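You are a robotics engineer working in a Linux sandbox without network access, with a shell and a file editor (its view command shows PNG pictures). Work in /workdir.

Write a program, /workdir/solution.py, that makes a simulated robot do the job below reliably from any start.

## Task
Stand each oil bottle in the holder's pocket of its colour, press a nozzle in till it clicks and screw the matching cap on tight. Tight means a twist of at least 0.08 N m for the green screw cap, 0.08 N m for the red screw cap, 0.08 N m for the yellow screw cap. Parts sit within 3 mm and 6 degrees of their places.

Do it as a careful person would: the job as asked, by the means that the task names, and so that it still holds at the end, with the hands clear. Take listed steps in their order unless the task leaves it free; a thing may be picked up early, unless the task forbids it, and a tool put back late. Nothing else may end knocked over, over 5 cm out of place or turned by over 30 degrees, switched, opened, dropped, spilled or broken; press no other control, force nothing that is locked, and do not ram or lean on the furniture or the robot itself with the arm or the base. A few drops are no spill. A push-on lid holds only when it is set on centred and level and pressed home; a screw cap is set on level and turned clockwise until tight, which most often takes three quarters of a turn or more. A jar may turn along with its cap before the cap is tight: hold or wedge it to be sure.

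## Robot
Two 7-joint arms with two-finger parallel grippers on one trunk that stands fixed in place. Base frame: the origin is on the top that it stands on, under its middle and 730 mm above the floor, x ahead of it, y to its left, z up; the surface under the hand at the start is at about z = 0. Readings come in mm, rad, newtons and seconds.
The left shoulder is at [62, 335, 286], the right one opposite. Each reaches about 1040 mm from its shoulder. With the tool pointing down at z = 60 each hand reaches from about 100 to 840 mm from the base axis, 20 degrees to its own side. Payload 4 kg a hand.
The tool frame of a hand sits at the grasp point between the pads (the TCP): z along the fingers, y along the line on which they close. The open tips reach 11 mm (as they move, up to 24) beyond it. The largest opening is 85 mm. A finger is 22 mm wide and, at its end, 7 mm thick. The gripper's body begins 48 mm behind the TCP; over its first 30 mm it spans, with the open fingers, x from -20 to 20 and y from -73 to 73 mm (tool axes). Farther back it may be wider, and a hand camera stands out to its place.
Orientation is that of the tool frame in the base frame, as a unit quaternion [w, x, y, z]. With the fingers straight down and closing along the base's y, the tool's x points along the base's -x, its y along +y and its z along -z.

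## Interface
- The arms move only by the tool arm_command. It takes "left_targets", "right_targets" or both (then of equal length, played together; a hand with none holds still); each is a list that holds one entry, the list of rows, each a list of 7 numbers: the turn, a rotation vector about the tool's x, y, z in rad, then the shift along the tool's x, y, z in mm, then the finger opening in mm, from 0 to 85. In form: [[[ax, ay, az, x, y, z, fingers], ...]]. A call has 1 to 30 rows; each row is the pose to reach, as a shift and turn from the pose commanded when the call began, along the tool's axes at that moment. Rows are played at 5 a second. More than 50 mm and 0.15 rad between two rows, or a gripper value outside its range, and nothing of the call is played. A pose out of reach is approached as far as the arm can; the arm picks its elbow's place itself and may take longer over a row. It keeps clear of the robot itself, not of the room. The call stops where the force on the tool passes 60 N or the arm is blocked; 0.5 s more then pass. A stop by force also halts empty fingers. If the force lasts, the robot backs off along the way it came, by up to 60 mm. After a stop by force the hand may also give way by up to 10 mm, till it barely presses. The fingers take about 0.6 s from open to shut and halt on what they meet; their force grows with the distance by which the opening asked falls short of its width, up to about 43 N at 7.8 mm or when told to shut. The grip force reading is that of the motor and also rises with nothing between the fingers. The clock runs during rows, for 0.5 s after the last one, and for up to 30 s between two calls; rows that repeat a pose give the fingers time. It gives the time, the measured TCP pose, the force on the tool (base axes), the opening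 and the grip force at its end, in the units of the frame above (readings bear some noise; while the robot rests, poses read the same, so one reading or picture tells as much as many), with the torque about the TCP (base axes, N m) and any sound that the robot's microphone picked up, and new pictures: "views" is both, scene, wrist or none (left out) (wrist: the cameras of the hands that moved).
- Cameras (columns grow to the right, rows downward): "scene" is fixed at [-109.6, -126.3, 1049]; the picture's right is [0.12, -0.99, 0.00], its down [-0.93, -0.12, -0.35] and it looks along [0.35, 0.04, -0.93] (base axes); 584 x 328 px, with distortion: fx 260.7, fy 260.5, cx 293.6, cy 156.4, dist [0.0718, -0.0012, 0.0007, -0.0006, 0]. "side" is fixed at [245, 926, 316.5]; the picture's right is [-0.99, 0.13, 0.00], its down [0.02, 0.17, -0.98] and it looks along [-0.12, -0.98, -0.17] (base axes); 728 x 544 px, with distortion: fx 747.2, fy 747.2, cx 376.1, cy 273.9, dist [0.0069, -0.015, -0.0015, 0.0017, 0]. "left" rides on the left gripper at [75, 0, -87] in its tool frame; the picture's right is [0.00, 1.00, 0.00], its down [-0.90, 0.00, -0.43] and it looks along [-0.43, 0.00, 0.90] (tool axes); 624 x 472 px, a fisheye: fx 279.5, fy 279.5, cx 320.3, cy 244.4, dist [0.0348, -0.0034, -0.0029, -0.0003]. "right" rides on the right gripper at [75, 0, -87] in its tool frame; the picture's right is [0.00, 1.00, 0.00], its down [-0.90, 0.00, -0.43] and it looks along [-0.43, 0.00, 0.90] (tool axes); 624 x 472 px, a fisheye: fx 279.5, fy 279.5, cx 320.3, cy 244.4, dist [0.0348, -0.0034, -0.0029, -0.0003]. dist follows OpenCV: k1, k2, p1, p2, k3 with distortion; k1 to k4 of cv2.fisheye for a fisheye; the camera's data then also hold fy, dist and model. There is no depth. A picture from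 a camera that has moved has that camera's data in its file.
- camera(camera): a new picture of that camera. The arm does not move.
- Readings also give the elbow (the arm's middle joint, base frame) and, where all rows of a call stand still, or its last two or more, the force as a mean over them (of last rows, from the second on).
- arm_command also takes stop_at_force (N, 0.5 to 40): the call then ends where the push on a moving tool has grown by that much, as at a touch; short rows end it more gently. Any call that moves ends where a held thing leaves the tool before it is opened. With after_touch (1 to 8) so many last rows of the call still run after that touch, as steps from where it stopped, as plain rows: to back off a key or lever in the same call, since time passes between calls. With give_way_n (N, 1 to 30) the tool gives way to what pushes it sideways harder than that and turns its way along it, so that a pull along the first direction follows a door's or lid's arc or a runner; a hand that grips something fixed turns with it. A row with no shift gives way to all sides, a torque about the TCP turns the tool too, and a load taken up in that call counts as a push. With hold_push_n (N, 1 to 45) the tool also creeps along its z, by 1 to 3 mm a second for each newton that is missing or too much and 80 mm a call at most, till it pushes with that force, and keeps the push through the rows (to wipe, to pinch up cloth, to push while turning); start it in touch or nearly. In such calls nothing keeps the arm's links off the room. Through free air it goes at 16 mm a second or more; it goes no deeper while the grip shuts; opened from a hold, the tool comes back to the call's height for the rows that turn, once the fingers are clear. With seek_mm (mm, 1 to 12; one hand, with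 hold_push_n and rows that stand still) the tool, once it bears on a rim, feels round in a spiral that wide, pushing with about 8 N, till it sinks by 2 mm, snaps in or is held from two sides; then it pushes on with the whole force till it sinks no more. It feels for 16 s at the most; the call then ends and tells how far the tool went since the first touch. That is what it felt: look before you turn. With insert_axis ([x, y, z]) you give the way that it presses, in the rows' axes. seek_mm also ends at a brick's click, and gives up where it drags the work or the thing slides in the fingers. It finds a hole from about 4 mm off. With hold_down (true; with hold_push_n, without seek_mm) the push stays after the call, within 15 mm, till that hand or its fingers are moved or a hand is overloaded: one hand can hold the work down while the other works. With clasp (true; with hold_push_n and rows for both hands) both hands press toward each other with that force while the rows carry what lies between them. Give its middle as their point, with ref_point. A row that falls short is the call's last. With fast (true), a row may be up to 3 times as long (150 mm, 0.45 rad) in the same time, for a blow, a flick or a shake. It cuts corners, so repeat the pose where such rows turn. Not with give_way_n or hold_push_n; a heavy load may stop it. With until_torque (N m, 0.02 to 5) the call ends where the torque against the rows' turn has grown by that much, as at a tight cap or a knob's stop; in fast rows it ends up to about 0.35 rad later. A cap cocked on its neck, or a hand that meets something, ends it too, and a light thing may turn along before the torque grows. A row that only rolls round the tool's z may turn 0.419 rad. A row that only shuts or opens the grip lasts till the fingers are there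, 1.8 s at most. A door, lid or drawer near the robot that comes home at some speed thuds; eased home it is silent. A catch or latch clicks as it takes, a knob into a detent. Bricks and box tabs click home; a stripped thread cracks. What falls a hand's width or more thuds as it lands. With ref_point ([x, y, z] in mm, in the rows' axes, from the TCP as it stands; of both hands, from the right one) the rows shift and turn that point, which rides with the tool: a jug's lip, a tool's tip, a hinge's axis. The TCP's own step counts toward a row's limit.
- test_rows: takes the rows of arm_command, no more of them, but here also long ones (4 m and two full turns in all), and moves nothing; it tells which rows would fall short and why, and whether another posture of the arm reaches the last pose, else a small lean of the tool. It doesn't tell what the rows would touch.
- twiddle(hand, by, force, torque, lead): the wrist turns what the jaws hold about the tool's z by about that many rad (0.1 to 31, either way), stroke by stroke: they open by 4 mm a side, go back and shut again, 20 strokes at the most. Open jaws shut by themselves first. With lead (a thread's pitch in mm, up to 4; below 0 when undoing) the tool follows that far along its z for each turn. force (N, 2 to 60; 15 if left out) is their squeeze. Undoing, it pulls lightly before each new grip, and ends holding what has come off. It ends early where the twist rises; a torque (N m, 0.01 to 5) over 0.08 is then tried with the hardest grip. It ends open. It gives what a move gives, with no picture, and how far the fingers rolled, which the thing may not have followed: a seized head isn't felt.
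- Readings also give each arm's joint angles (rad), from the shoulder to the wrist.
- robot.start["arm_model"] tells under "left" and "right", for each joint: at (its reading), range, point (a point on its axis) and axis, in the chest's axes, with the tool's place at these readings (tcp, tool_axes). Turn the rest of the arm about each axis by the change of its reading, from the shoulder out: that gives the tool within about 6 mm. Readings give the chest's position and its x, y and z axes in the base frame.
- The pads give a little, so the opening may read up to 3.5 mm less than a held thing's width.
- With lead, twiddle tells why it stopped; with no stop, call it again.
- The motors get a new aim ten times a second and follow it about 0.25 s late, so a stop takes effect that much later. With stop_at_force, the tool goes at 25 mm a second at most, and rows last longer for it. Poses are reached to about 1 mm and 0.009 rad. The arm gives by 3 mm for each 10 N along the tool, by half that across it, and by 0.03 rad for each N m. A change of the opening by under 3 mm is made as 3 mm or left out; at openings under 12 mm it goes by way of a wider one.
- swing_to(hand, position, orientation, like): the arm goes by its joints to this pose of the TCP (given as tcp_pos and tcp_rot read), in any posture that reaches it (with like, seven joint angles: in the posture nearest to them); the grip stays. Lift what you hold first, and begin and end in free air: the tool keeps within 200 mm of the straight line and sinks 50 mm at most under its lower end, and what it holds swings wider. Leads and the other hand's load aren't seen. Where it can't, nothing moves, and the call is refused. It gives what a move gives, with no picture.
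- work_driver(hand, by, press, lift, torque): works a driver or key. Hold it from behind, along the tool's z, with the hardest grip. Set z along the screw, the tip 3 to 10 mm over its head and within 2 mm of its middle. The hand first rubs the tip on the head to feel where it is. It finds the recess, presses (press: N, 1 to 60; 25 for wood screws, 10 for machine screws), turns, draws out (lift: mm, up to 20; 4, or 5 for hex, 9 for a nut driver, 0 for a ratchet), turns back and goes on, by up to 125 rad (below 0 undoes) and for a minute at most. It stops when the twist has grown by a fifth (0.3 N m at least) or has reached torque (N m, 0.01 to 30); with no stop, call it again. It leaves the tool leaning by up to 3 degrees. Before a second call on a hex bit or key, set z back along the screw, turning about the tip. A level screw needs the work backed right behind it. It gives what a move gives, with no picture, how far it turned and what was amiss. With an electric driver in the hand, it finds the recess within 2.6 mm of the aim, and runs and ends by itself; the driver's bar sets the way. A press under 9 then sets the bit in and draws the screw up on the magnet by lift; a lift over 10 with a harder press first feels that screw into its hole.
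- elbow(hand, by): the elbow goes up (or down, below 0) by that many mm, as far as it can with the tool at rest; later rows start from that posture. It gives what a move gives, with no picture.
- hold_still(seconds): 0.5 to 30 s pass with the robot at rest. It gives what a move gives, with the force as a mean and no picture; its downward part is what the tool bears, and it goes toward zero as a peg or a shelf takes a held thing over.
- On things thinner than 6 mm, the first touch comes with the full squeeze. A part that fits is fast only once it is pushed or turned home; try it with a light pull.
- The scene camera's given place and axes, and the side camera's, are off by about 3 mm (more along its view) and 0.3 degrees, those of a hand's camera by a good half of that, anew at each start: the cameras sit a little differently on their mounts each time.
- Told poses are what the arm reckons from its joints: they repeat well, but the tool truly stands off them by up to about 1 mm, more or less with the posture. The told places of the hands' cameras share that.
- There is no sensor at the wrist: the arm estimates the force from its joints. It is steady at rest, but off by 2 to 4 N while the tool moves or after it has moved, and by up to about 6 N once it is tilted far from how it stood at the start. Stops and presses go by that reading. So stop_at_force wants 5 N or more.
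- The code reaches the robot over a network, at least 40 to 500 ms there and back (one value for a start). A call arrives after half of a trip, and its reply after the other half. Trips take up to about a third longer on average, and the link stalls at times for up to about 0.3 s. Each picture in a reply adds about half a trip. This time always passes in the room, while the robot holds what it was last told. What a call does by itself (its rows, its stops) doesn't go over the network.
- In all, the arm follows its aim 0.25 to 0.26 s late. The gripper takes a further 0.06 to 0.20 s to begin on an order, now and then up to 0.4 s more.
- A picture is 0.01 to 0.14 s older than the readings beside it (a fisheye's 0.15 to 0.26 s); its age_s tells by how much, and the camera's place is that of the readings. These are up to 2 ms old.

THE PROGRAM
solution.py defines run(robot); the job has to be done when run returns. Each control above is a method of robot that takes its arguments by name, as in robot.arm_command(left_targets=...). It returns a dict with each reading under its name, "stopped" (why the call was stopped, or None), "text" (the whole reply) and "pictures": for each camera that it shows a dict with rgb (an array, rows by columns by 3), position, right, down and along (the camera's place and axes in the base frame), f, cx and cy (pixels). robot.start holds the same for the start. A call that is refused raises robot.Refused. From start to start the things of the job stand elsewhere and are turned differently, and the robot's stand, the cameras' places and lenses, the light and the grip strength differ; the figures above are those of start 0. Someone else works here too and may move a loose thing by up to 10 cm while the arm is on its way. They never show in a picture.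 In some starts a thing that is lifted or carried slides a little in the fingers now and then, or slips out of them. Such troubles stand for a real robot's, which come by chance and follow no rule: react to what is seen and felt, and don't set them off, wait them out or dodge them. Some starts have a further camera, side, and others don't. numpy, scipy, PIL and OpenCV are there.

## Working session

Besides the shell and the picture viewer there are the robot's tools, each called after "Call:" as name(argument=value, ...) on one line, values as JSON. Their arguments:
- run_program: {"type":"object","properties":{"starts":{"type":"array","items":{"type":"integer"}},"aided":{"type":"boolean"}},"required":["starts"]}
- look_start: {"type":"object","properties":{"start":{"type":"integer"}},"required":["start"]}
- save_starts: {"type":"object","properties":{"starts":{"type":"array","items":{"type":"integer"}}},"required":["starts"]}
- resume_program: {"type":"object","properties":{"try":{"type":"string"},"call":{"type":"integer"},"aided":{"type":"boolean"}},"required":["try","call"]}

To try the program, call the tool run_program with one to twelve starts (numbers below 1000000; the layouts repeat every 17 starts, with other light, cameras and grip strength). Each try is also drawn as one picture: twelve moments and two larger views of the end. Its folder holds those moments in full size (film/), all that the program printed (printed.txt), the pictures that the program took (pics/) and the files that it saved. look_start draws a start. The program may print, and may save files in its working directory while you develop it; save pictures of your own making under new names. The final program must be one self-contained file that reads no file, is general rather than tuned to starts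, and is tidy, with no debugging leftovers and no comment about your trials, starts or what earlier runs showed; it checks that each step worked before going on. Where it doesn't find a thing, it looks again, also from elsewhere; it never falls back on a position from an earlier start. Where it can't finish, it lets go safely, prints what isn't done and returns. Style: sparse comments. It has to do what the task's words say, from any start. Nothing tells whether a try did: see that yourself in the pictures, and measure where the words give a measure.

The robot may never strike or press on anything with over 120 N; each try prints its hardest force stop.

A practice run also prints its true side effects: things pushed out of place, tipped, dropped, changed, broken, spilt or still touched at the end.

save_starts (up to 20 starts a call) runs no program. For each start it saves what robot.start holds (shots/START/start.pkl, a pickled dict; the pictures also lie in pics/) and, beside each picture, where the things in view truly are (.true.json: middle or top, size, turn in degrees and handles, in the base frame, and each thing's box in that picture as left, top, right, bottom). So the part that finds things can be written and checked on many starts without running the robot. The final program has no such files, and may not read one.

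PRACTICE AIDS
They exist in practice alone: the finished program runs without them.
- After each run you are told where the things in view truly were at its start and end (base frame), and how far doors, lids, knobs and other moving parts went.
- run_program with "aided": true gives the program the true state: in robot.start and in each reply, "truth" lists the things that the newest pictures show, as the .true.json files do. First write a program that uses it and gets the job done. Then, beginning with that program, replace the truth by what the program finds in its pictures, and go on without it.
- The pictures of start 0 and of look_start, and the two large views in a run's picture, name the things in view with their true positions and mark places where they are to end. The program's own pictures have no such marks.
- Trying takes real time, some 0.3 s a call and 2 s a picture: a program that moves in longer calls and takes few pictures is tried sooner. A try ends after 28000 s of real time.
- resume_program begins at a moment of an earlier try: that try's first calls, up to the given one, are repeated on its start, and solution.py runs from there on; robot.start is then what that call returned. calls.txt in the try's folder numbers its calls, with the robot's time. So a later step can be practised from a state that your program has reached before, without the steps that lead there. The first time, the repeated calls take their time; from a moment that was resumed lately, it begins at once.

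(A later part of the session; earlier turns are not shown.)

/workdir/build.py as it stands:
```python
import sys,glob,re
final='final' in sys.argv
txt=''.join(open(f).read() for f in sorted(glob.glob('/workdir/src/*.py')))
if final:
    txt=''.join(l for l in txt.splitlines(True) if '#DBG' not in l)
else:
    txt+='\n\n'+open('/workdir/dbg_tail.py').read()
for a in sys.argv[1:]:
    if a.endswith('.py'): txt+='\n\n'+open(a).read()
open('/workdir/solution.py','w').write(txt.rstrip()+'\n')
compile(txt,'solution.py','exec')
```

Call:
run_program(starts=[129,130,131,132,133,134,135,136,138,139,158,171], aided=false)

```text
start 129: the program ran to its end; ended at 894 s after 402 calls; force stops 0; side effects: none; picture: runs/037_start129/film.png
truly, at the start (base frame, mm): amla oil bottle middle [82.0, 138.0, 59.0], turned 97.0 degrees; hibiscus oil bottle middle [327.0, 216.0, 59.0], turned 100.0 degrees; sesame oil bottle middle [382.0, 142.0, 59.0], turned -92.0 degrees; white nozzle middle [226.0, -229.0, 9.0], turned -139.0 degrees; green screw cap middle [416.0, -295.0, 14.0], turned 50.0 degrees; white nozzle middle [63.0, -82.0, 9.0], turned 47.0 degrees; red screw cap middle [399.0, -133.0, 14.0], turned -106.0 degrees; white nozzle middle [82.0, -234.0, 9.0], turned -4.0 degrees; yellow screw cap middle [375.0, 29.0, 14.0], turned 62.0 degrees; leaflet middle [555.0, -31.0, 133.0], turned -93.0 degrees; nozzle stand middle [305.0, -285.0, 7.0], turned -90.0 degrees
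truly, at the end (base frame, mm): amla oil bottle middle [260.0, 65.0, 67.0], turned 88.0 degrees; hibiscus oil bottle middle [260.0, -20.0, 67.0], turned 88.0 degrees; sesame oil bottle middle [260.0, -105.0, 67.0], turned -91.0 degrees; white nozzle middle [260.0, 65.0, 132.0], turned 47.0 degrees; green screw cap middle [260.0, 65.0, 130.0], turned 27.0 degrees; white nozzle middle [260.0, -20.0, 132.0], turned -166.0 degrees; red screw cap middle [260.0, -20.0, 130.0], turned -154.0 degrees; white nozzle middle [260.0, -105.0, 132.0], turned 110.0 degrees; yellow screw cap middle [260.0, -105.0, 130.0], turned 28.0 degrees; spare carton middle [350.0, -600.0, 100.0], turned -83.0 degrees
the white nozzle is not where it was; trying again
the left hand missed the white nozzle; trying again
All three bottles are in place, plugged and capped.

start 130: the program ran to its end; ended at 920 s after 387 calls; force stops 0; side effects: none; picture: runs/037_start130/film.png
truly, at the start (base frame, mm): amla oil bottle middle [350.0, 486.0, 59.0], turned 90.0 degrees; hibiscus oil bottle middle [183.0, 264.0, 59.0], turned -96.0 degrees; sesame oil bottle middle [327.0, 386.0, 59.0], turned -61.0 degrees; white nozzle middle [376.0, 226.0, 9.0], turned 96.0 degrees; green screw cap middle [39.0, 80.0, 14.0], turned -88.0 degrees; white nozzle middle [170.0, 65.0, 9.0], turned 23.0 degrees; red screw cap middle [434.0, 11.0, 14.0], turned 41.0 degrees; white nozzle middle [309.0, 182.0, 9.0], turned -145.0 degrees; yellow screw cap middle [355.0, 44.0, 14.0], turned -117.0 degrees; nozzle stand middle [305.0, -85.0, 7.0], turned -90.0 degrees; leaflet middle [555.0, 279.0, 133.0], turned -82.0 degrees
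truly, at the end (base frame, mm): amla oil bottle middle [260.0, 264.0, 67.0], turned 89.0 degrees; hibiscus oil bottle middle [260.0, 179.0, 67.0], turned -91.0 degrees; sesame oil bottle middle [260.0, 96.0, 67.0], turned -91.0 degrees; white nozzle middle [260.0, 179.0, 132.0], turned -17.0 degrees; green screw cap middle [260.0, 264.0, 130.0], turned -88.0 degrees; white nozzle middle [260.0, 96.0, 132.0], turned -77.0 degrees; red screw cap middle [260.0, 179.0, 130.0], turned -26.0 degrees; white nozzle middle [260.0, 264.0, 132.0], turned -120.0 degrees; yellow screw cap middle [260.0, 96.0, 130.0], turned -46.0 degrees; spare carton middle [350.0, -400.0, 100.0], turned -83.0 degrees
All three bottles are in place, plugged and capped.

start 131: the program ran to its end; ended at 923 s after 390 calls; force stops 0; side effects: none; picture: runs/037_start131/film.png
truly, at the start (base frame, mm): amla oil bottle middle [160.0, 98.0, 59.0], turned 91.0 degrees; hibiscus oil bottle middle [220.0, 308.0, 59.0], turned 5.0 degrees; sesame oil bottle middle [277.0, 311.0, 59.0], turned 82.0 degrees; white nozzle middle [329.0, 51.0, 9.0], turned -98.0 degrees; green screw cap middle [167.0, -154.0, 14.0], turned -159.0 degrees; white nozzle middle [272.0, 86.0, 9.0], turned -178.0 degrees; red screw cap middle [280.0, -19.0, 14.0], turned -37.0 degrees; white nozzle middle [414.0, -50.0, 9.0], turned -54.0 degrees; yellow screw cap middle [45.0, -129.0, 14.0], turned 77.0 degrees; leaflet middle [505.0, 228.0, 133.0], turned -89.0 degrees; nozzle stand middle [255.0, -135.0, 7.0], turned -90.0 degrees; spare carton middle [300.0, -450.0, 100.0], turned -83.0 degrees
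truly, at the end (base frame, mm): amla oil bottle middle [210.0, 214.0, 67.0], turned 88.0 degrees; hibiscus oil bottle middle [210.0, 131.0, 67.0], turned 89.0 degrees; sesame oil bottle middle [210.0, 46.0, 67.0], turned 89.0 degrees; white nozzle middle [210.0, 131.0, 132.0], turned -150.0 degrees; green screw cap middle [210.0, 214.0, 130.0], turned -63.0 degrees; red screw cap middle [210.0, 131.0, 130.0], turned -15.0 degrees; white nozzle middle [210.0, 214.0, 132.0], turned -47.0 degrees; yellow screw cap middle [210.0, 46.0, 130.0], turned -136.0 degrees; spare carton middle [300.0, -450.0, 100.0], turned -83.0 degrees
All three bottles are in place, plugged and capped.

start 132: the program ran to its end; ended at 972 s after 425 calls; force stops 0; side effects: none; picture: runs/037_start132/film.png
truly, at the start (base frame, mm): amla oil bottle middle [160.0, 368.0, 59.0], turned 5.0 degrees; hibiscus oil bottle middle [74.0, 440.0, 59.0], turned -72.0 degrees; sesame oil bottle middle [354.0, 362.0, 59.0], turned -98.0 degrees; white nozzle middle [343.0, 105.0, 9.0], turned 104.0 degrees; green screw cap middle [197.0, -29.0, 14.0], turned -174.0 degrees; white nozzle middle [332.0, 196.0, 9.0], turned -113.0 degrees; red screw cap middle [184.0, 160.0, 14.0], turned -81.0 degrees; white nozzle middle [92.0, 74.0, 9.0], turned 32.0 degrees; yellow screw cap middle [58.0, -101.0, 14.0], turned -105.0 degrees; nozzle stand middle [305.0, -85.0, 7.0], turned -90.0 degrees; leaflet middle [548.0, 268.0, 133.0], turned -87.0 degrees
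truly, at the end (base frame, mm): amla oil bottle middle [260.0, 265.0, 67.0], turned -93.0 degrees; hibiscus oil bottle middle [260.0, 181.0, 67.0], turned -91.0 degrees; sesame oil bottle middle [260.0, 95.0, 67.0], turned -91.0 degrees; white nozzle middle [260.0, 265.0, 132.0], turned -131.0 degrees; green screw cap middle [260.0, 265.0, 130.0], turned -155.0 degrees; red screw cap middle [260.0, 181.0, 130.0], turned 170.0 degrees; yellow screw cap middle [260.0, 95.0, 130.0], turned -46.0 degrees; spare carton middle [350.0, -400.0, 100.0], turned -83.0 degrees
All three bottles are in place, plugged and capped.

start 133: the program ran to its end; ended at 852 s after 380 calls; force stops 0; side effects: none; picture: runs/037_start133/film.png
truly, at the start (base frame, mm): amla oil bottle middle [286.0, 18.0, 59.0], turned -89.0 degrees; hibiscus oil bottle middle [196.0, 225.0, 59.0], turned 140.0 degrees; sesame oil bottle middle [311.0, 410.0, 59.0], turned 50.0 degrees; white nozzle middle [147.0, -124.0, 9.0], turned 38.0 degrees; green screw cap middle [15.0, -235.0, 14.0], turned -107.0 degrees; white nozzle middle [80.0, -28.0, 9.0], turned 81.0 degrees; red screw cap middle [351.0, -126.0, 14.0], turned 159.0 degrees; white nozzle middle [290.0, -130.0, 9.0], turned -58.0 degrees; yellow screw cap middle [109.0, 25.0, 14.0], turned 127.0 degrees; leaflet middle [443.0, 129.0, 133.0], turned -84.0 degrees; nozzle stand middle [255.0, -235.0, 7.0], turned -90.0 degrees
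truly, at the end (base frame, mm): amla oil bottle middle [210.0, 115.0, 67.0], turned -91.0 degrees; hibiscus oil bottle middle [210.0, 30.0, 67.0], turned 89.0 degrees; sesame oil bottle middle [210.0, -55.0, 67.0], turned 91.0 degrees; white nozzle middle [210.0, 115.0, 132.0], turned 98.0 degrees; green screw cap middle [210.0, 115.0, 130.0], turned -122.0 degrees; white nozzle middle [210.0, -55.0, 132.0], turned 54.0 degrees; red screw cap middle [210.0, 30.0, 130.0], turned 147.0 degrees; white nozzle middle [210.0, 30.0, 132.0], turned -46.0 degrees; yellow screw cap middle [210.0, -55.0, 130.0], turned 114.0 degrees; spare carton middle [300.0, -550.0, 100.0], turned -83.0 degrees
the white nozzle is not where it was; trying again
All three bottles are in place, plugged and capped.

start 134: the program ran to its end; ended at 1079 s after 490 calls; force stops 0; side effects: none; picture: runs/037_start134/film.png
truly, at the start (base frame, mm): amla oil bottle middle [157.0, 228.0, 59.0], turned 140.0 degrees; hibiscus oil bottle middle [257.0, 315.0, 59.0], turned -47.0 degrees; sesame oil bottle middle [104.0, 49.0, 59.0], turned -113.0 degrees; white nozzle middle [140.0, -24.0, 9.0], turned 170.0 degrees; green screw cap middle [316.0, -96.0, 14.0], turned 66.0 degrees; white nozzle middle [61.0, -172.0, 9.0], turned 81.0 degrees; red screw cap middle [184.0, -199.0, 14.0], turned 106.0 degrees; white nozzle middle [127.0, -140.0, 9.0], turned 118.0 degrees; yellow screw cap middle [245.0, -216.0, 14.0], turned -5.0 degrees; leaflet middle [497.0, 2.0, 133.0], turned -93.0 degrees; nozzle stand middle [305.0, -285.0, 7.0], turned -90.0 degrees; spare carton middle [350.0, -600.0, 100.0], turned -83.0 degrees
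truly, at the end (base frame, mm): amla oil bottle middle [260.0, 65.0, 67.0], turned 88.0 degrees; hibiscus oil bottle middle [260.0, -20.0, 67.0], turned -92.0 degrees; sesame oil bottle middle [260.0, -105.0, 67.0], turned -90.0 degrees; white nozzle middle [260.0, -20.0, 132.0], turned -59.0 degrees; green screw cap middle [260.0, 65.0, 130.0], turned 71.0 degrees; white nozzle middle [260.0, -105.0, 132.0], turned -33.0 degrees; red screw cap middle [260.0, -20.0, 130.0], turned -152.0 degrees; white nozzle middle [260.0, 65.0, 132.0], turned 44.0 degrees; yellow screw cap middle [260.0, -105.0, 130.0], turned 16.0 degrees; spare carton middle [350.0, -600.0, 100.0], turned -83.0 degrees
the nozzle on the green bottle is not yet home; trying again
the nozzle on the green bottle is not yet home; trying again
the nozzle on the green bottle is not yet home; trying again
All three bottles are in place, plugged and capped.

start 135: the program ran to its end; ended at 779 s after 358 calls; force stops 0; side effects: none; picture: runs/037_start135/film.png
truly, at the start (base frame, mm): amla oil bottle middle [241.0, 328.0, 59.0], turned 47.0 degrees; hibiscus oil bottle middle [357.0, 221.0, 59.0], turned -63.0 degrees; sesame oil bottle middle [90.0, 187.0, 59.0], turned -118.0 degrees; white nozzle middle [177.0, -86.0, 9.0], turned -2.0 degrees; green screw cap middle [192.0, -32.0, 14.0], turned -93.0 degrees; white nozzle middle [372.0, -119.0, 9.0], turned 8.0 degrees; red screw cap middle [138.0, -180.0, 14.0], turned 106.0 degrees; white nozzle middle [178.0, 101.0, 9.0], turned -100.0 degrees; yellow screw cap middle [116.0, 98.0, 14.0], turned -100.0 degrees; leaflet middle [542.0, 27.0, 133.0], turned -82.0 degrees; nozzle stand middle [305.0,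 -185.0, 7.0], turned -90.0 degrees
truly, at the end (base frame, mm): amla oil bottle middle [260.0, 165.0, 67.0], turned 88.0 degrees; hibiscus oil bottle middle [260.0, 80.0, 67.0], turned -89.0 degrees; sesame oil bottle middle [260.0, -5.0, 67.0], turned -94.0 degrees; white nozzle middle [260.0, 165.0, 132.0], turned 33.0 degrees; green screw cap middle [260.0, 165.0, 130.0], turned -16.0 degrees; white nozzle middle [260.0, -5.0, 132.0], turned 132.0 degrees; red screw cap middle [260.0, 80.0, 130.0], turned -133.0 degrees; white nozzle middle [260.0, 80.0, 132.0], turned 179.0 degrees; yellow screw cap middle [260.0, -5.0, 130.0], turned -51.0 degrees; spare carton middle [350.0, -500.0, 100.0], turned -83.0 degrees
All three bottles are in place, plugged and capped.

start 136: the program ran to its end; ended at 1017 s after 453 calls; force stops 0; side effects: none; picture: runs/037_start136/film.png
truly, at the start (base frame, mm): amla oil bottle middle [332.0, 322.0, 59.0], turned 144.0 degrees; hibiscus oil bottle middle [184.0, 268.0, 59.0], turned -3.0 degrees; sesame oil bottle middle [296.0, 65.0, 59.0], turned 18.0 degrees; white nozzle middle [63.0, -244.0, 9.0], turned 95.0 degrees; green screw cap middle [52.0, -82.0, 14.0], turned -163.0 degrees; white nozzle middle [85.0, 61.0, 9.0], turned 142.0 degrees; red screw cap middle [377.0, -260.0, 14.0], turned 72.0 degrees; white nozzle middle [182.0, -147.0, 9.0], turned 169.0 degrees; yellow screw cap middle [87.0, -176.0, 14.0], turned -114.0 degrees; leaflet middle [453.0, -2.0, 133.0], turned -95.0 degrees; nozzle stand middle [255.0, -235.0, 7.0], turned -90.0 degrees; spare carton middle [300.0, -550.0, 100.0], turned -83.0 degrees
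truly, at the end (base frame, mm): amla oil bottle middle [210.0, 116.0, 67.0], turned 89.0 degrees; hibiscus oil bottle middle [210.0, 30.0, 67.0], turned -91.0 degrees; sesame oil bottle middle [210.0, -55.0, 67.0], turned 89.0 degrees; white nozzle middle [210.0, -55.0, 132.0], turned 40.0 degrees; green screw cap middle [210.0, 116.0, 130.0], turned 11.0 degrees; white nozzle middle [210.0, 30.0, 132.0], turned 135.0 degrees; red screw cap middle [210.0, 30.0, 130.0], turned 106.0 degrees; white nozzle middle [210.0, 116.0, 132.0], turned 44.0 degrees; yellow screw cap middle [210.0, -55.0, 130.0], turned -154.0 degrees; spare carton middle [300.0, -550.0, 100.0], turned -83.0 degrees
no way to take the red cap; trying again
no way to take the red cap; trying again
All three bottles are in place, plugged and capped.

start 138: the program ran to its end; ended at 1225 s after 457 calls; force stops 0; side effects: none; picture: runs/037_start138/film.png
truly, at the start (base frame, mm): amla oil bottle middle [193.0, 300.0, 59.0], turned 83.0 degrees; hibiscus oil bottle middle [300.0, 94.0, 59.0], turned 139.0 degrees; sesame oil bottle middle [103.0, -120.0, 59.0], turned -42.0 degrees; white nozzle middle [290.0, -269.0, 9.0], turned -47.0 degrees; green screw cap middle [381.0, -304.0, 14.0], turned 62.0 degrees; white nozzle middle [349.0, -80.0, 9.0], turned 149.0 degrees; red screw cap middle [201.0, -290.0, 14.0], turned -178.0 degrees; white nozzle middle [139.0, -187.0, 9.0], turned 52.0 degrees; yellow screw cap middle [197.0, -122.0, 14.0], turned -142.0 degrees; spare carton middle [350.0, -700.0, 100.0], turned -83.0 degrees; leaflet middle [548.0, -81.0, 133.0], turned -95.0 degrees; nozzle stand middle [305.0, -385.0, 7.0], turned -90.0 degrees
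truly, at the end (base frame, mm): amla oil bottle middle [260.0, -35.0, 67.0], turned 91.0 degrees; hibiscus oil bottle middle [260.0, -120.0, 67.0], turned 88.0 degrees; sesame oil bottle middle [260.0, -205.0, 67.0], turned -92.0 degrees; white nozzle middle [260.0, -120.0, 132.0], turned -81.0 degrees; green screw cap middle [260.0, -35.0, 130.0], turned 144.0 degrees; white nozzle middle [260.0, -35.0, 132.0], turned 89.0 degrees; red screw cap middle [260.0, -120.0, 130.0], turned 74.0 degrees; white nozzle middle [260.0, -205.0, 132.0], turned -70.0 degrees; yellow screw cap middle [260.0, -205.0, 130.0], turned 172.0 degrees; spare carton middle [350.0, -700.0, 100.0], turned -83.0 degrees; nozzle stand middle [305.0, -385.0, 7.0], turned -90.0 degrees
the white nozzle is not where it was; trying again
All three bottles are in place, plugged and capped.

start 139: the program ran to its end; ended at 854 s after 377 calls; force stops 0; side effects: none; picture: runs/037_start139/film.png
truly, at the start (base frame, mm): amla oil bottle middle [231.0, 206.0, 59.0], turned 132.0 degrees; hibiscus oil bottle middle [317.0, 247.0, 59.0], turned 99.0 degrees; sesame oil bottle middle [171.0, 84.0, 59.0], turned -20.0 degrees; white nozzle middle [370.0, -275.0, 9.0], turned -118.0 degrees; green screw cap middle [353.0, -179.0, 14.0], turned -34.0 degrees; white nozzle middle [336.0, -1.0, 9.0], turned -109.0 degrees; red screw cap middle [198.0, -102.0, 14.0], turned -158.0 degrees; white nozzle middle [154.0, -248.0, 9.0], turned 148.0 degrees; yellow screw cap middle [74.0, -122.0, 14.0], turned -37.0 degrees; leaflet middle [549.0, -22.0, 133.0], turned -94.0 degrees; nozzle stand middle [305.0, -285.0, 7.0], turned -90.0 degrees; spare carton middle [350.0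, -600.0, 100.0], turned -83.0 degrees
truly, at the end (base frame, mm): amla oil bottle middle [260.0, 65.0, 67.0], turned 88.0 degrees; hibiscus oil bottle middle [260.0, -20.0, 67.0], turned 89.0 degrees; sesame oil bottle middle [260.0, -106.0, 67.0], turned -90.0 degrees; white nozzle middle [260.0, -20.0, 132.0], turned 18.0 degrees; green screw cap middle [260.0, 65.0, 130.0], turned 43.0 degrees; white nozzle middle [260.0, -106.0, 132.0], turned -159.0 degrees; red screw cap middle [260.0, -20.0, 130.0], turned -127.0 degrees; white nozzle middle [260.0, 65.0, 132.0], turned 44.0 degrees; yellow screw cap middle [260.0, -106.0, 130.0], turned -167.0 degrees; spare carton middle [350.0, -600.0, 100.0], turned -83.0 degrees
All three bottles are in place, plugged and capped.

start 158: the program ran to its end; ended at 1176 s after 463 calls; force stops 0; side effects: none; picture: runs/037_start158/film.png
truly, at the start (base frame, mm): amla oil bottle middle [22.0, 217.0, 59.0], turned -54.0 degrees; hibiscus oil bottle middle [209.0, 498.0, 59.0], turned -43.0 degrees; sesame oil bottle middle [87.0, 133.0, 59.0], turned 130.0 degrees; white nozzle middle [167.0, 131.0, 9.0], turned -158.0 degrees; green screw cap middle [167.0, -147.0, 14.0], turned -178.0 degrees; white nozzle middle [156.0, -319.0, 9.0], turned 23.0 degrees; red screw cap middle [244.0, -186.0, 14.0], turned -37.0 degrees; white nozzle middle [171.0, -68.0, 9.0], turned 125.0 degrees; yellow screw cap middle [347.0, 198.0, 14.0], turned 14.0 degrees; leaflet middle [496.0, 70.0, 133.0], turned -88.0 degrees; nozzle stand middle [305.0, -185.0, 7.0], turned -90.0 degrees
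truly, at the end (base frame, mm): amla oil bottle middle [260.0, 165.0, 67.0], turned -91.0 degrees; hibiscus oil bottle middle [260.0, 80.0, 67.0], turned -92.0 degrees; sesame oil bottle middle [260.0, -6.0, 67.0], turned 89.0 degrees; white nozzle middle [260.0, 80.0, 132.0], turned -163.0 degrees; green screw cap middle [260.0, 165.0, 130.0], turned 179.0 degrees; white nozzle middle [260.0, -6.0, 132.0], turned 135.0 degrees; red screw cap middle [260.0, 80.0, 130.0], turned -32.0 degrees; white nozzle middle [260.0, 165.0, 132.0], turned 46.0 degrees; yellow screw cap middle [260.0, -6.0, 130.0], turned -35.0 degrees; spare carton middle [350.0, -500.0, 100.0], turned -83.0 degrees
the right arm can't make that move; trying again
the left hand did not get to the white nozzle; trying again
the left hand did not get to the white nozzle; trying again
All three bottles are in place, plugged and capped.

start 171: the program ran to its end; ended at 882 s after 387 calls; force stops 0; side effects: none; picture: runs/037_start171/film.png
truly, at the start (base frame, mm): amla oil bottle middle [109.0, -188.0, 59.0], turned -89.0 degrees; hibiscus oil bottle middle [312.0, -128.0, 59.0], turned -114.0 degrees; sesame oil bottle middle [119.0, -119.0, 59.0], turned -161.0 degrees; white nozzle middle [740.0, -52.0, 9.0], turned 97.0 degrees; green screw cap middle [675.0, -319.0, 14.0], turned 137.0 degrees; white nozzle middle [512.0, -146.0, 9.0], turned -138.0 degrees; red screw cap middle [434.0, -138.0, 14.0], turned -150.0 degrees; white nozzle middle [477.0, -207.0, 9.0], turned 11.0 degrees; yellow screw cap middle [470.0, 61.0, 14.0], turned 172.0 degrees; leaflet middle [461.0, 245.0, 133.0], turned -2.0 degrees; nozzle stand middle [685.0, 5.0, 7.0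], turned 0.0 degrees
truly, at the end (base frame, mm): amla oil bottle middle [335.0, -40.0, 67.0], turned 179.0 degrees; hibiscus oil bottle middle [420.0, -40.0, 67.0], turned 179.0 degrees; sesame oil bottle middle [505.0, -40.0, 67.0], turned 179.0 degrees; white nozzle middle [505.0, -40.0, 132.0], turned -101.0 degrees; green screw cap middle [335.0, -40.0, 130.0], turned 148.0 degrees; white nozzle middle [335.0, -40.0, 132.0], turned 144.0 degrees; red screw cap middle [420.0, -40.0, 130.0], turned -77.0 degrees; white nozzle middle [420.0, -40.0, 132.0], turned -63.0 degrees; yellow screw cap middle [505.0, -40.0, 130.0], turned -77.0 degrees
the white nozzle lies differently than thought; trying again
All three bottles are in place, plugged and capped.
```

```bash
cd /workdir; cmp solution.py final_v2.py && echo same; ls runs/037_start132 runs/037_start132/film; ls runs/037_start132/pics | wc -l; head -5 runs/037_start132/calls.txt | cut -c1-300; grep -i "twiddle" runs/037_start132/calls.txt | cut -c1-400; grep -ic "snap\|click" runs/037_start1*/calls.txt
```

```text
same
runs/037_start132:
calls.txt
film
film.png
pics
printed.txt
solution.py

runs/037_start132/film:
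00_0s.png
01_33s.png
02_81s.png
03_107s.png
04_152s.png
05_200s.png
06_280s.png
07_347s.png
08_481s.png
09_651s.png
10_876s.png
11_972s.png
112
1 0.8 s test_rows
2 2.1 s arm_command
3 16.2 s swing_to
4 19.0 s swing_to
5 21.7 s swing_to
313 617.3 s twiddle
314 629.0 s twiddle
353 747.4 s twiddle
354 759.1 s twiddle
418 946.4 s twiddle
419 958.1 s twiddle
runs/037_start129/calls.txt:0
runs/037_start130/calls.txt:0
runs/037_start131/calls.txt:0
runs/037_start132/calls.txt:0
runs/037_start133/calls.txt:0
runs/037_start134/calls.txt:0
runs/037_start135/calls.txt:0
runs/037_start136/calls.txt:0
runs/037_start138/calls.txt:0
runs/037_start139/calls.txt:0
runs/037_start158/calls.txt:0
runs/037_start171/calls.txt:0
```

View /workdir/runs/037_start132/film.png

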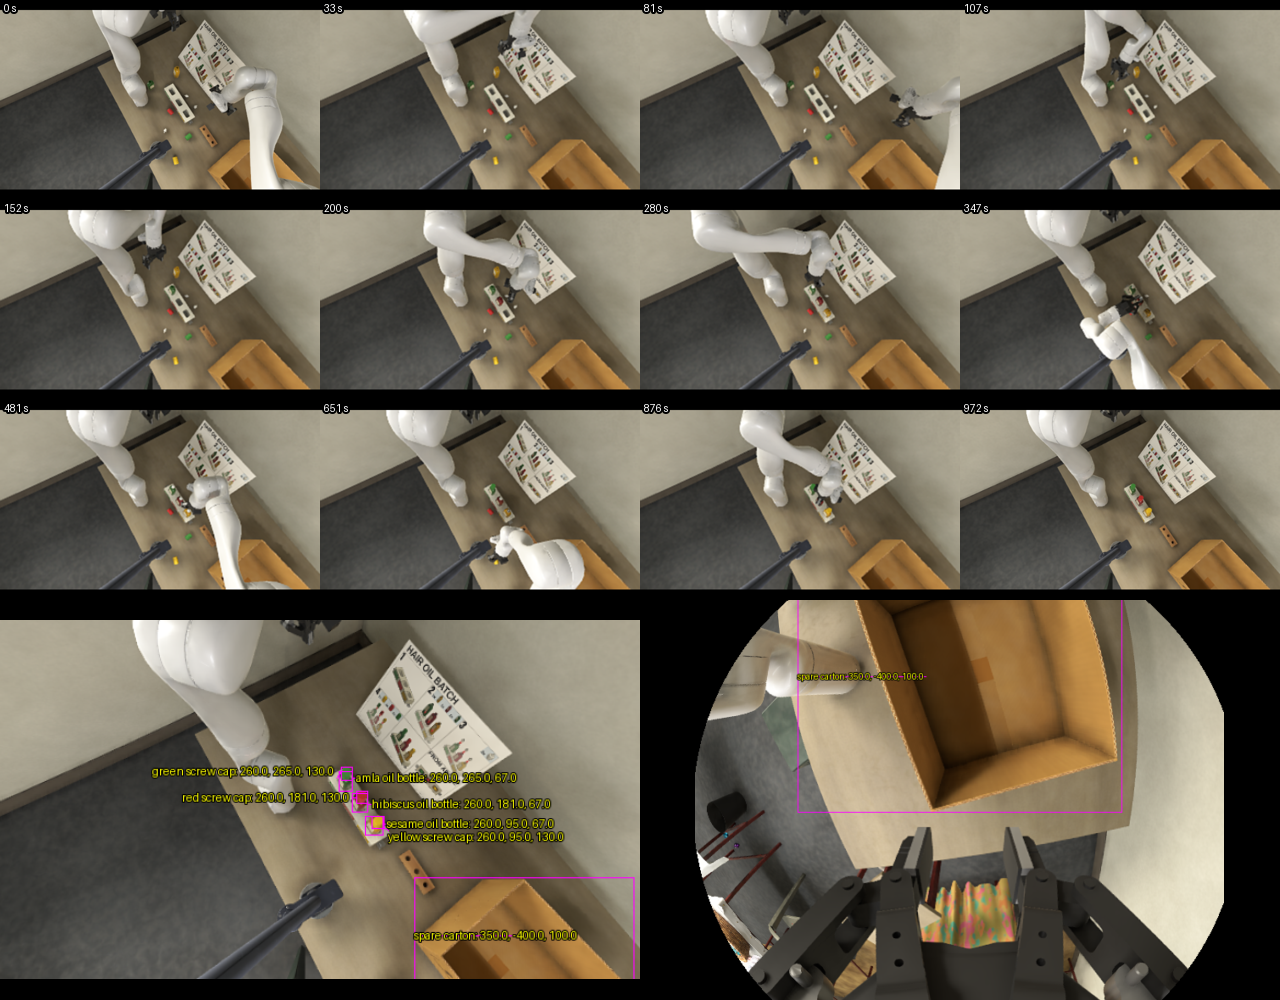

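```bash
cd /workdir && for s in 131 132 134; do echo == $s; grep -n twiddle runs/037_start$s/calls.txt | head -1; ls runs/037_start$s/pics | tr '\n' ' ' | cut -c1-1800; echo; done; cat mont.py | head -20
```

```text
== 131
278:278 563.9 s twiddle
000_left.json 000_left.png 000_right.json 000_right.png 000_scene.json 000_scene.png 000_side.json 000_side.png 009_scene.json 009_scene.png 011_left.json 011_left.png 013_right.json 013_right.png 019_right.json 019_right.png 023_right.json 023_right.png 028_right.json 028_right.png 032_right.json 032_right.png 038_right.json 038_right.png 051_right.json 051_right.png 058_right.json 058_right.png 064_right.json 064_right.png 077_right.json 077_right.png 083_right.json 083_right.png 089_right.json 089_right.png 101_right.json 101_right.png 108_right.json 108_right.png 114_right.json 114_right.png 126_right.json 126_right.png 130_right.json 130_right.png 135_right.json 135_right.png 157_right.json 157_right.png 164_right.json 164_right.png 187_right.json 187_right.png 192_right.json 192_right.png 212_right.json 212_right.png 222_right.json 222_right.png 240_right.json 240_right.png 245_right.json 245_right.png 265_right.json 265_right.png 273_right.json 273_right.png 290_right.json 290_right.png 296_right.json 296_right.png 306_right.json 306_right.png 311_right.json 311_right.png 333_left.json 333_left.png 338_left.json 338_left.png 349_left.json 349_left.png 355_left.json 355_left.png 373_left.json 373_left.png 379_left.json 379_left.png 389_left.json 389_left.png 396_left.json 396_left.png 401_left.json 401_left.png 418_left.json 418_left.png 422_left.json 422_left.png 

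== 132
313:313 617.3 s twiddle
000_left.json 000_left.png 000_right.json 000_right.png 000_scene.json 000_scene.png 000_side.json 000_side.png 009_scene.json 009_scene.png 011_left.json 011_left.png 013_right.json 013_right.png 018_left.json 018_left.png 027_right.json 027_right.png 031_right.json 031_right.png 035_right.json 035_right.png 039_right.json 039_right.png 042_right.json 042_right.png 050_left.json 050_left.png 056_left.json 056_left.png 061_left.json 061_left.png 074_left.json 074_left.png 082_left.json 082_left.png 088_left.json 088_left.png 093_left.json 093_left.png 099_left.json 099_left.png 110_left.json 110_left.png 118_left.json 118_left.png 123_left.json 123_left.png 129_left.json 129_left.png 140_left.json 140_left.png 146_left.json 146_left.png 151_left.json 151_left.png 170_left.json 170_left.png 179_left.json 179_left.png 198_right.json 198_right.png 203_right.json 203_right.png 224_right.json 224_right.png 235_left.json 235_left.png 250_left.json 250_left.png 255_left.json 255_left.png 266_left.json 266_left.png 275_right.json 275_right.png 280_right.json 280_right.png 299_right.json 299_right.png 306_right.json 306_right.png 326_right.json 326_right.png 331_right.json 331_right.png 341_right.json 341_right.png 347_right.json 347_right.png 364_right.json 364_right.png 369_right.json 369_right.png 380_right.json 380_right.png 389_left.json 389_left.png 408_left.json 408_left.png 413_left.json 413_left.png 424_left.json 424_left.png 433_right.json 433_right.png 438_right.json 438_right.png 449_right.json 449_right.png 458_left.json 458_left.png 

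== 134
407:407 767.0 s twiddle
000_left.json 000_left.png 000_right.json 000_right.png 000_scene.json 000_scene.png 000_side.json 000_side.png 011_scene.json 011_scene.png 013_left.json 013_left.png 015_right.json 015_right.png 020_left.json 020_left.png 025_left.json 025_left.png 031_left.json 031_left.png 039_right.json 039_right.png 049_left.json 049_left.png 053_left.json 053_left.png 059_left.json 059_left.png 073_left.json 073_left.png 086_right.json 086_right.png 091_right.json 091_right.png 103_right.json 103_right.png 111_right.json 111_right.png 116_right.json 116_right.png 128_right.json 128_right.png 134_right.json 134_right.png 139_right.json 139_right.png 151_right.json 151_right.png 161_left.json 161_left.png 166_left.json 166_left.png 185_left.json 185_left.png 194_left.json 194_left.png 214_left.json 214_left.png 234_left.json 234_left.png 252_left.json 252_left.png 271_left.json 271_left.png 289_left.json 289_left.png 308_left.json 308_left.png 328_right.json 328_right.png 334_right.json 334_right.png 352_right.json 352_right.png 357_right.json 357_right.png 377_right.json 377_right.png 382_right.json 382_right.png 400_right.json 400_right.png 404_right.json 404_right.png 423_left.json 423_left.png 429_left.json 429_left.png 439_left.json 439_left.png 446_left.json 446_left.png 464_left.json 464_left.png 469_left.json 469_left.png 480_left.json 480_left.png 485_left.json 485_left.png 502_left.json 502_left.png 507_left.json 507_left.png 518_left.json 518_left.png 525_right.json 525_right.png 

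import cv2,numpy as np,sys
# usage: mont.py out cols scale files[:x0,y0,x1,y1]...
out,cols,sc=sys.argv[1],int(sys.argv[2]),float(sys.argv[3])
ims=[]
for f in sys.argv[4:]:
    c=None
    if ':' in f: f,c=f.split(':'); c=[int(x) for x in c.split(',')]
    im=cv2.imread(f)
    if c: im=im[c[1]:c[3],c[0]:c[2]]
    ims.append(cv2.resize(im,None,fx=sc,fy=sc,interpolation=cv2.INTER_CUBIC if sc>=1 else cv2.INTER_AREA))
H=max(i.shape[0] for i in ims);W=max(i.shape[1] for i in ims)
ims=[np.pad(i,((0,H-i.shape[0]),(0,W-i.shape[1]),(0,0))) for i in ims]
while len(ims)%cols: ims.append(ims[0]*0)
cv2.imwrite(out,np.vstack([np.hstack(ims[i:i+cols]) for i in range(0,len(ims),cols)]))
```

```bash
cd /workdir && python3 mont.py v/chk.png 3 0.8 runs/037_start131/pics/{222_right,240_right,265_right}.png runs/037_start132/pics/{255_left,266_left,299_right}.png runs/037_start134/pics/{308_left,352_right,400_right}.png
```

```text
(no output)
```

View /workdir/v/chk.png

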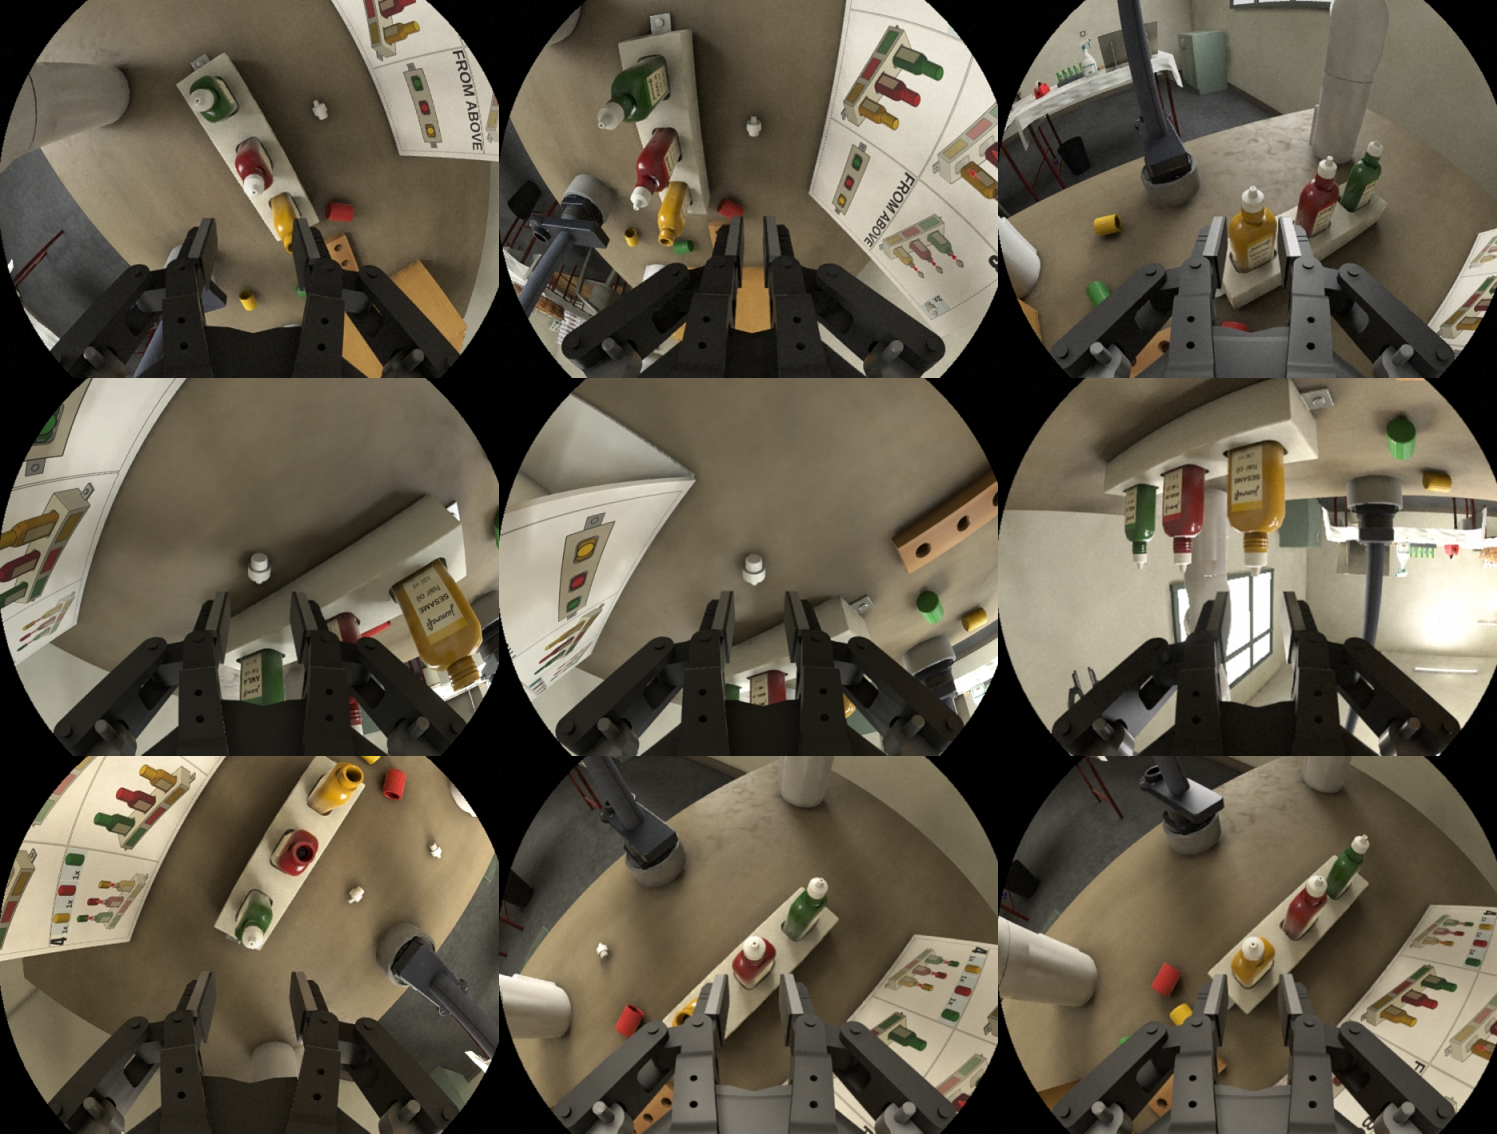

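```bash
cd /workdir && grep -n "#" solution.py | cut -c1-150; python3 - <<'EOF'
import ast,re,collections
src=open('solution.py').read(); t=ast.parse(src)
words=collections.Counter(re.findall(r'[A-Za-z_]\w*',src))
defs=[n.name for n in ast.walk(t) if isinstance(n,(ast.FunctionDef,ast.ClassDef))]
defs+=[x.id for n in t.body if isinstance(n,ast.Assign) for tg in n.targets for x in ast.walk(tg) if isinstance(x,ast.Name)]
print('unused top-level:',[d for d in defs if words[d]<2])
for f in ast.walk(t):
    if isinstance(f,ast.FunctionDef):
        st={x.id for x in ast.walk(f) if isinstance(x,ast.Name) and isinstance(x.ctx,ast.Store)}|{a.arg for a in f.args.args}
        ld={x.id for x in ast.walk(f) if isinstance(x,ast.Name) and isinstance(x.ctx,ast.Load)}
        if st-ld-{'_','self'}: print('unused local',f.name,st-ld-{'_','self'})
print('file/truth use:',re.findall(r'\bopen\(|truth|pickle|\.load\(|imread|imwrite',src), '| triple blank:',len(re.findall(r'\n\n\n\n',src)))
EOF
```

```text
33:# ---------------------------------------------------------------- geometry
145:# ---------------------------------------------------------------- the things
150:# Height of a part's foot over the foot of its bottle.
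153:# Each shape is a list of convex pieces; its origin is the middle of its foot.
231:# ---------------------------------------------------------------- the robot's shape
411:# ---------------------------------------------------------------- moving
576:# ---------------------------------------------------------------- seeing
588:# How well a colour, taken relative to the table's, goes with each material.
735:# Flat patches with a plain edge: outline, the way they face, and their tone, or None for a dark hole.
739:# Below these heights an outline is blurred by shadows and reflections.
819:# For the search: cell size, number of headings, points that should show the thing and points that should not.
893:# ---------------------------------------------------------------- where things are
908:# The ways in which a part may rest; those of a fallen bottle are relative to its heading.
990:            # A carton of which only a corner shows may just as well stand crosswise.
1035:                # From one side alone, a standing bottle and a fallen one can look alike.
1107:# ---------------------------------------------------------------- planning
1114:# Along the axis of each part: the stretch that the pads can hold, and how low they may reach for it to go home.
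1432:# ---------------------------------------------------------------- looking about
1608:# ---------------------------------------------------------------- the job
1915:        # Where a fingertip lands on a leaning spout, the hand turns until the spout passes between the fingers.
unused top-level: ['__str__']
file/truth use: [] | triple blank: 1
```

```bash
cd /workdir && python3 - <<'EOF'
p='src/h_eyes.py'; s=open(p).read(); open(p,'w').write(s.rstrip('\n')+'\n\n\n')
EOF
python3 build.py final && diff final_v2.py solution.py; python3 -c "
import re;s=open('solution.py').read();print(len(re.findall(r'\n\n\n\n',s)));compile(s,'s','exec')"; cp solution.py final_v3.py
```

```text
1
```

```bash
cd /workdir && cat build.py; python3 - <<'EOF'
import re
s=open('solution.py').read()
for m in re.finditer(r'\n\n\n\n',s): print(s[:m.start()].count('\n'),repr(s[m.start()-60:m.end()+80]))
EOF
head -c 120 src/i_job.py | od -c | head -3
```

```text
import sys,glob,re
final='final' in sys.argv
txt=''.join(open(f).read() for f in sorted(glob.glob('/workdir/src/*.py')))
if final:
    txt=''.join(l for l in txt.splitlines(True) if '#DBG' not in l)
else:
    txt+='\n\n'+open('/workdir/dbg_tail.py').read()
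for a in sys.argv[1:]:
    if a.endswith('.py'): txt+='\n\n'+open(a).read()
open('/workdir/solution.py','w').write(txt.rstrip()+'\n')
compile(txt,'solution.py','exec')
1602 'ng.looks += 1\n            self.visit(*target, without=thing)\n\n\n\n\n# ---------------------------------------------------------------- the job\n\nTWI'
0000000  \n  \n   #       -   -   -   -   -   -   -   -   -   -   -   -
0000020   -   -   -   -   -   -   -   -   -   -   -   -   -   -   -   -
*
```

```bash
cd /workdir && python3 - <<'EOF'
p='src/i_job.py'; s=open(p).read(); open(p,'w').write(s.lstrip('\n'))
EOF
python3 build.py final && diff final_v2.py solution.py; cp solution.py final_v3.py; wc -l solution.py
```

```text
1606,1607d1605
< 
< 
2106 solution.py
```

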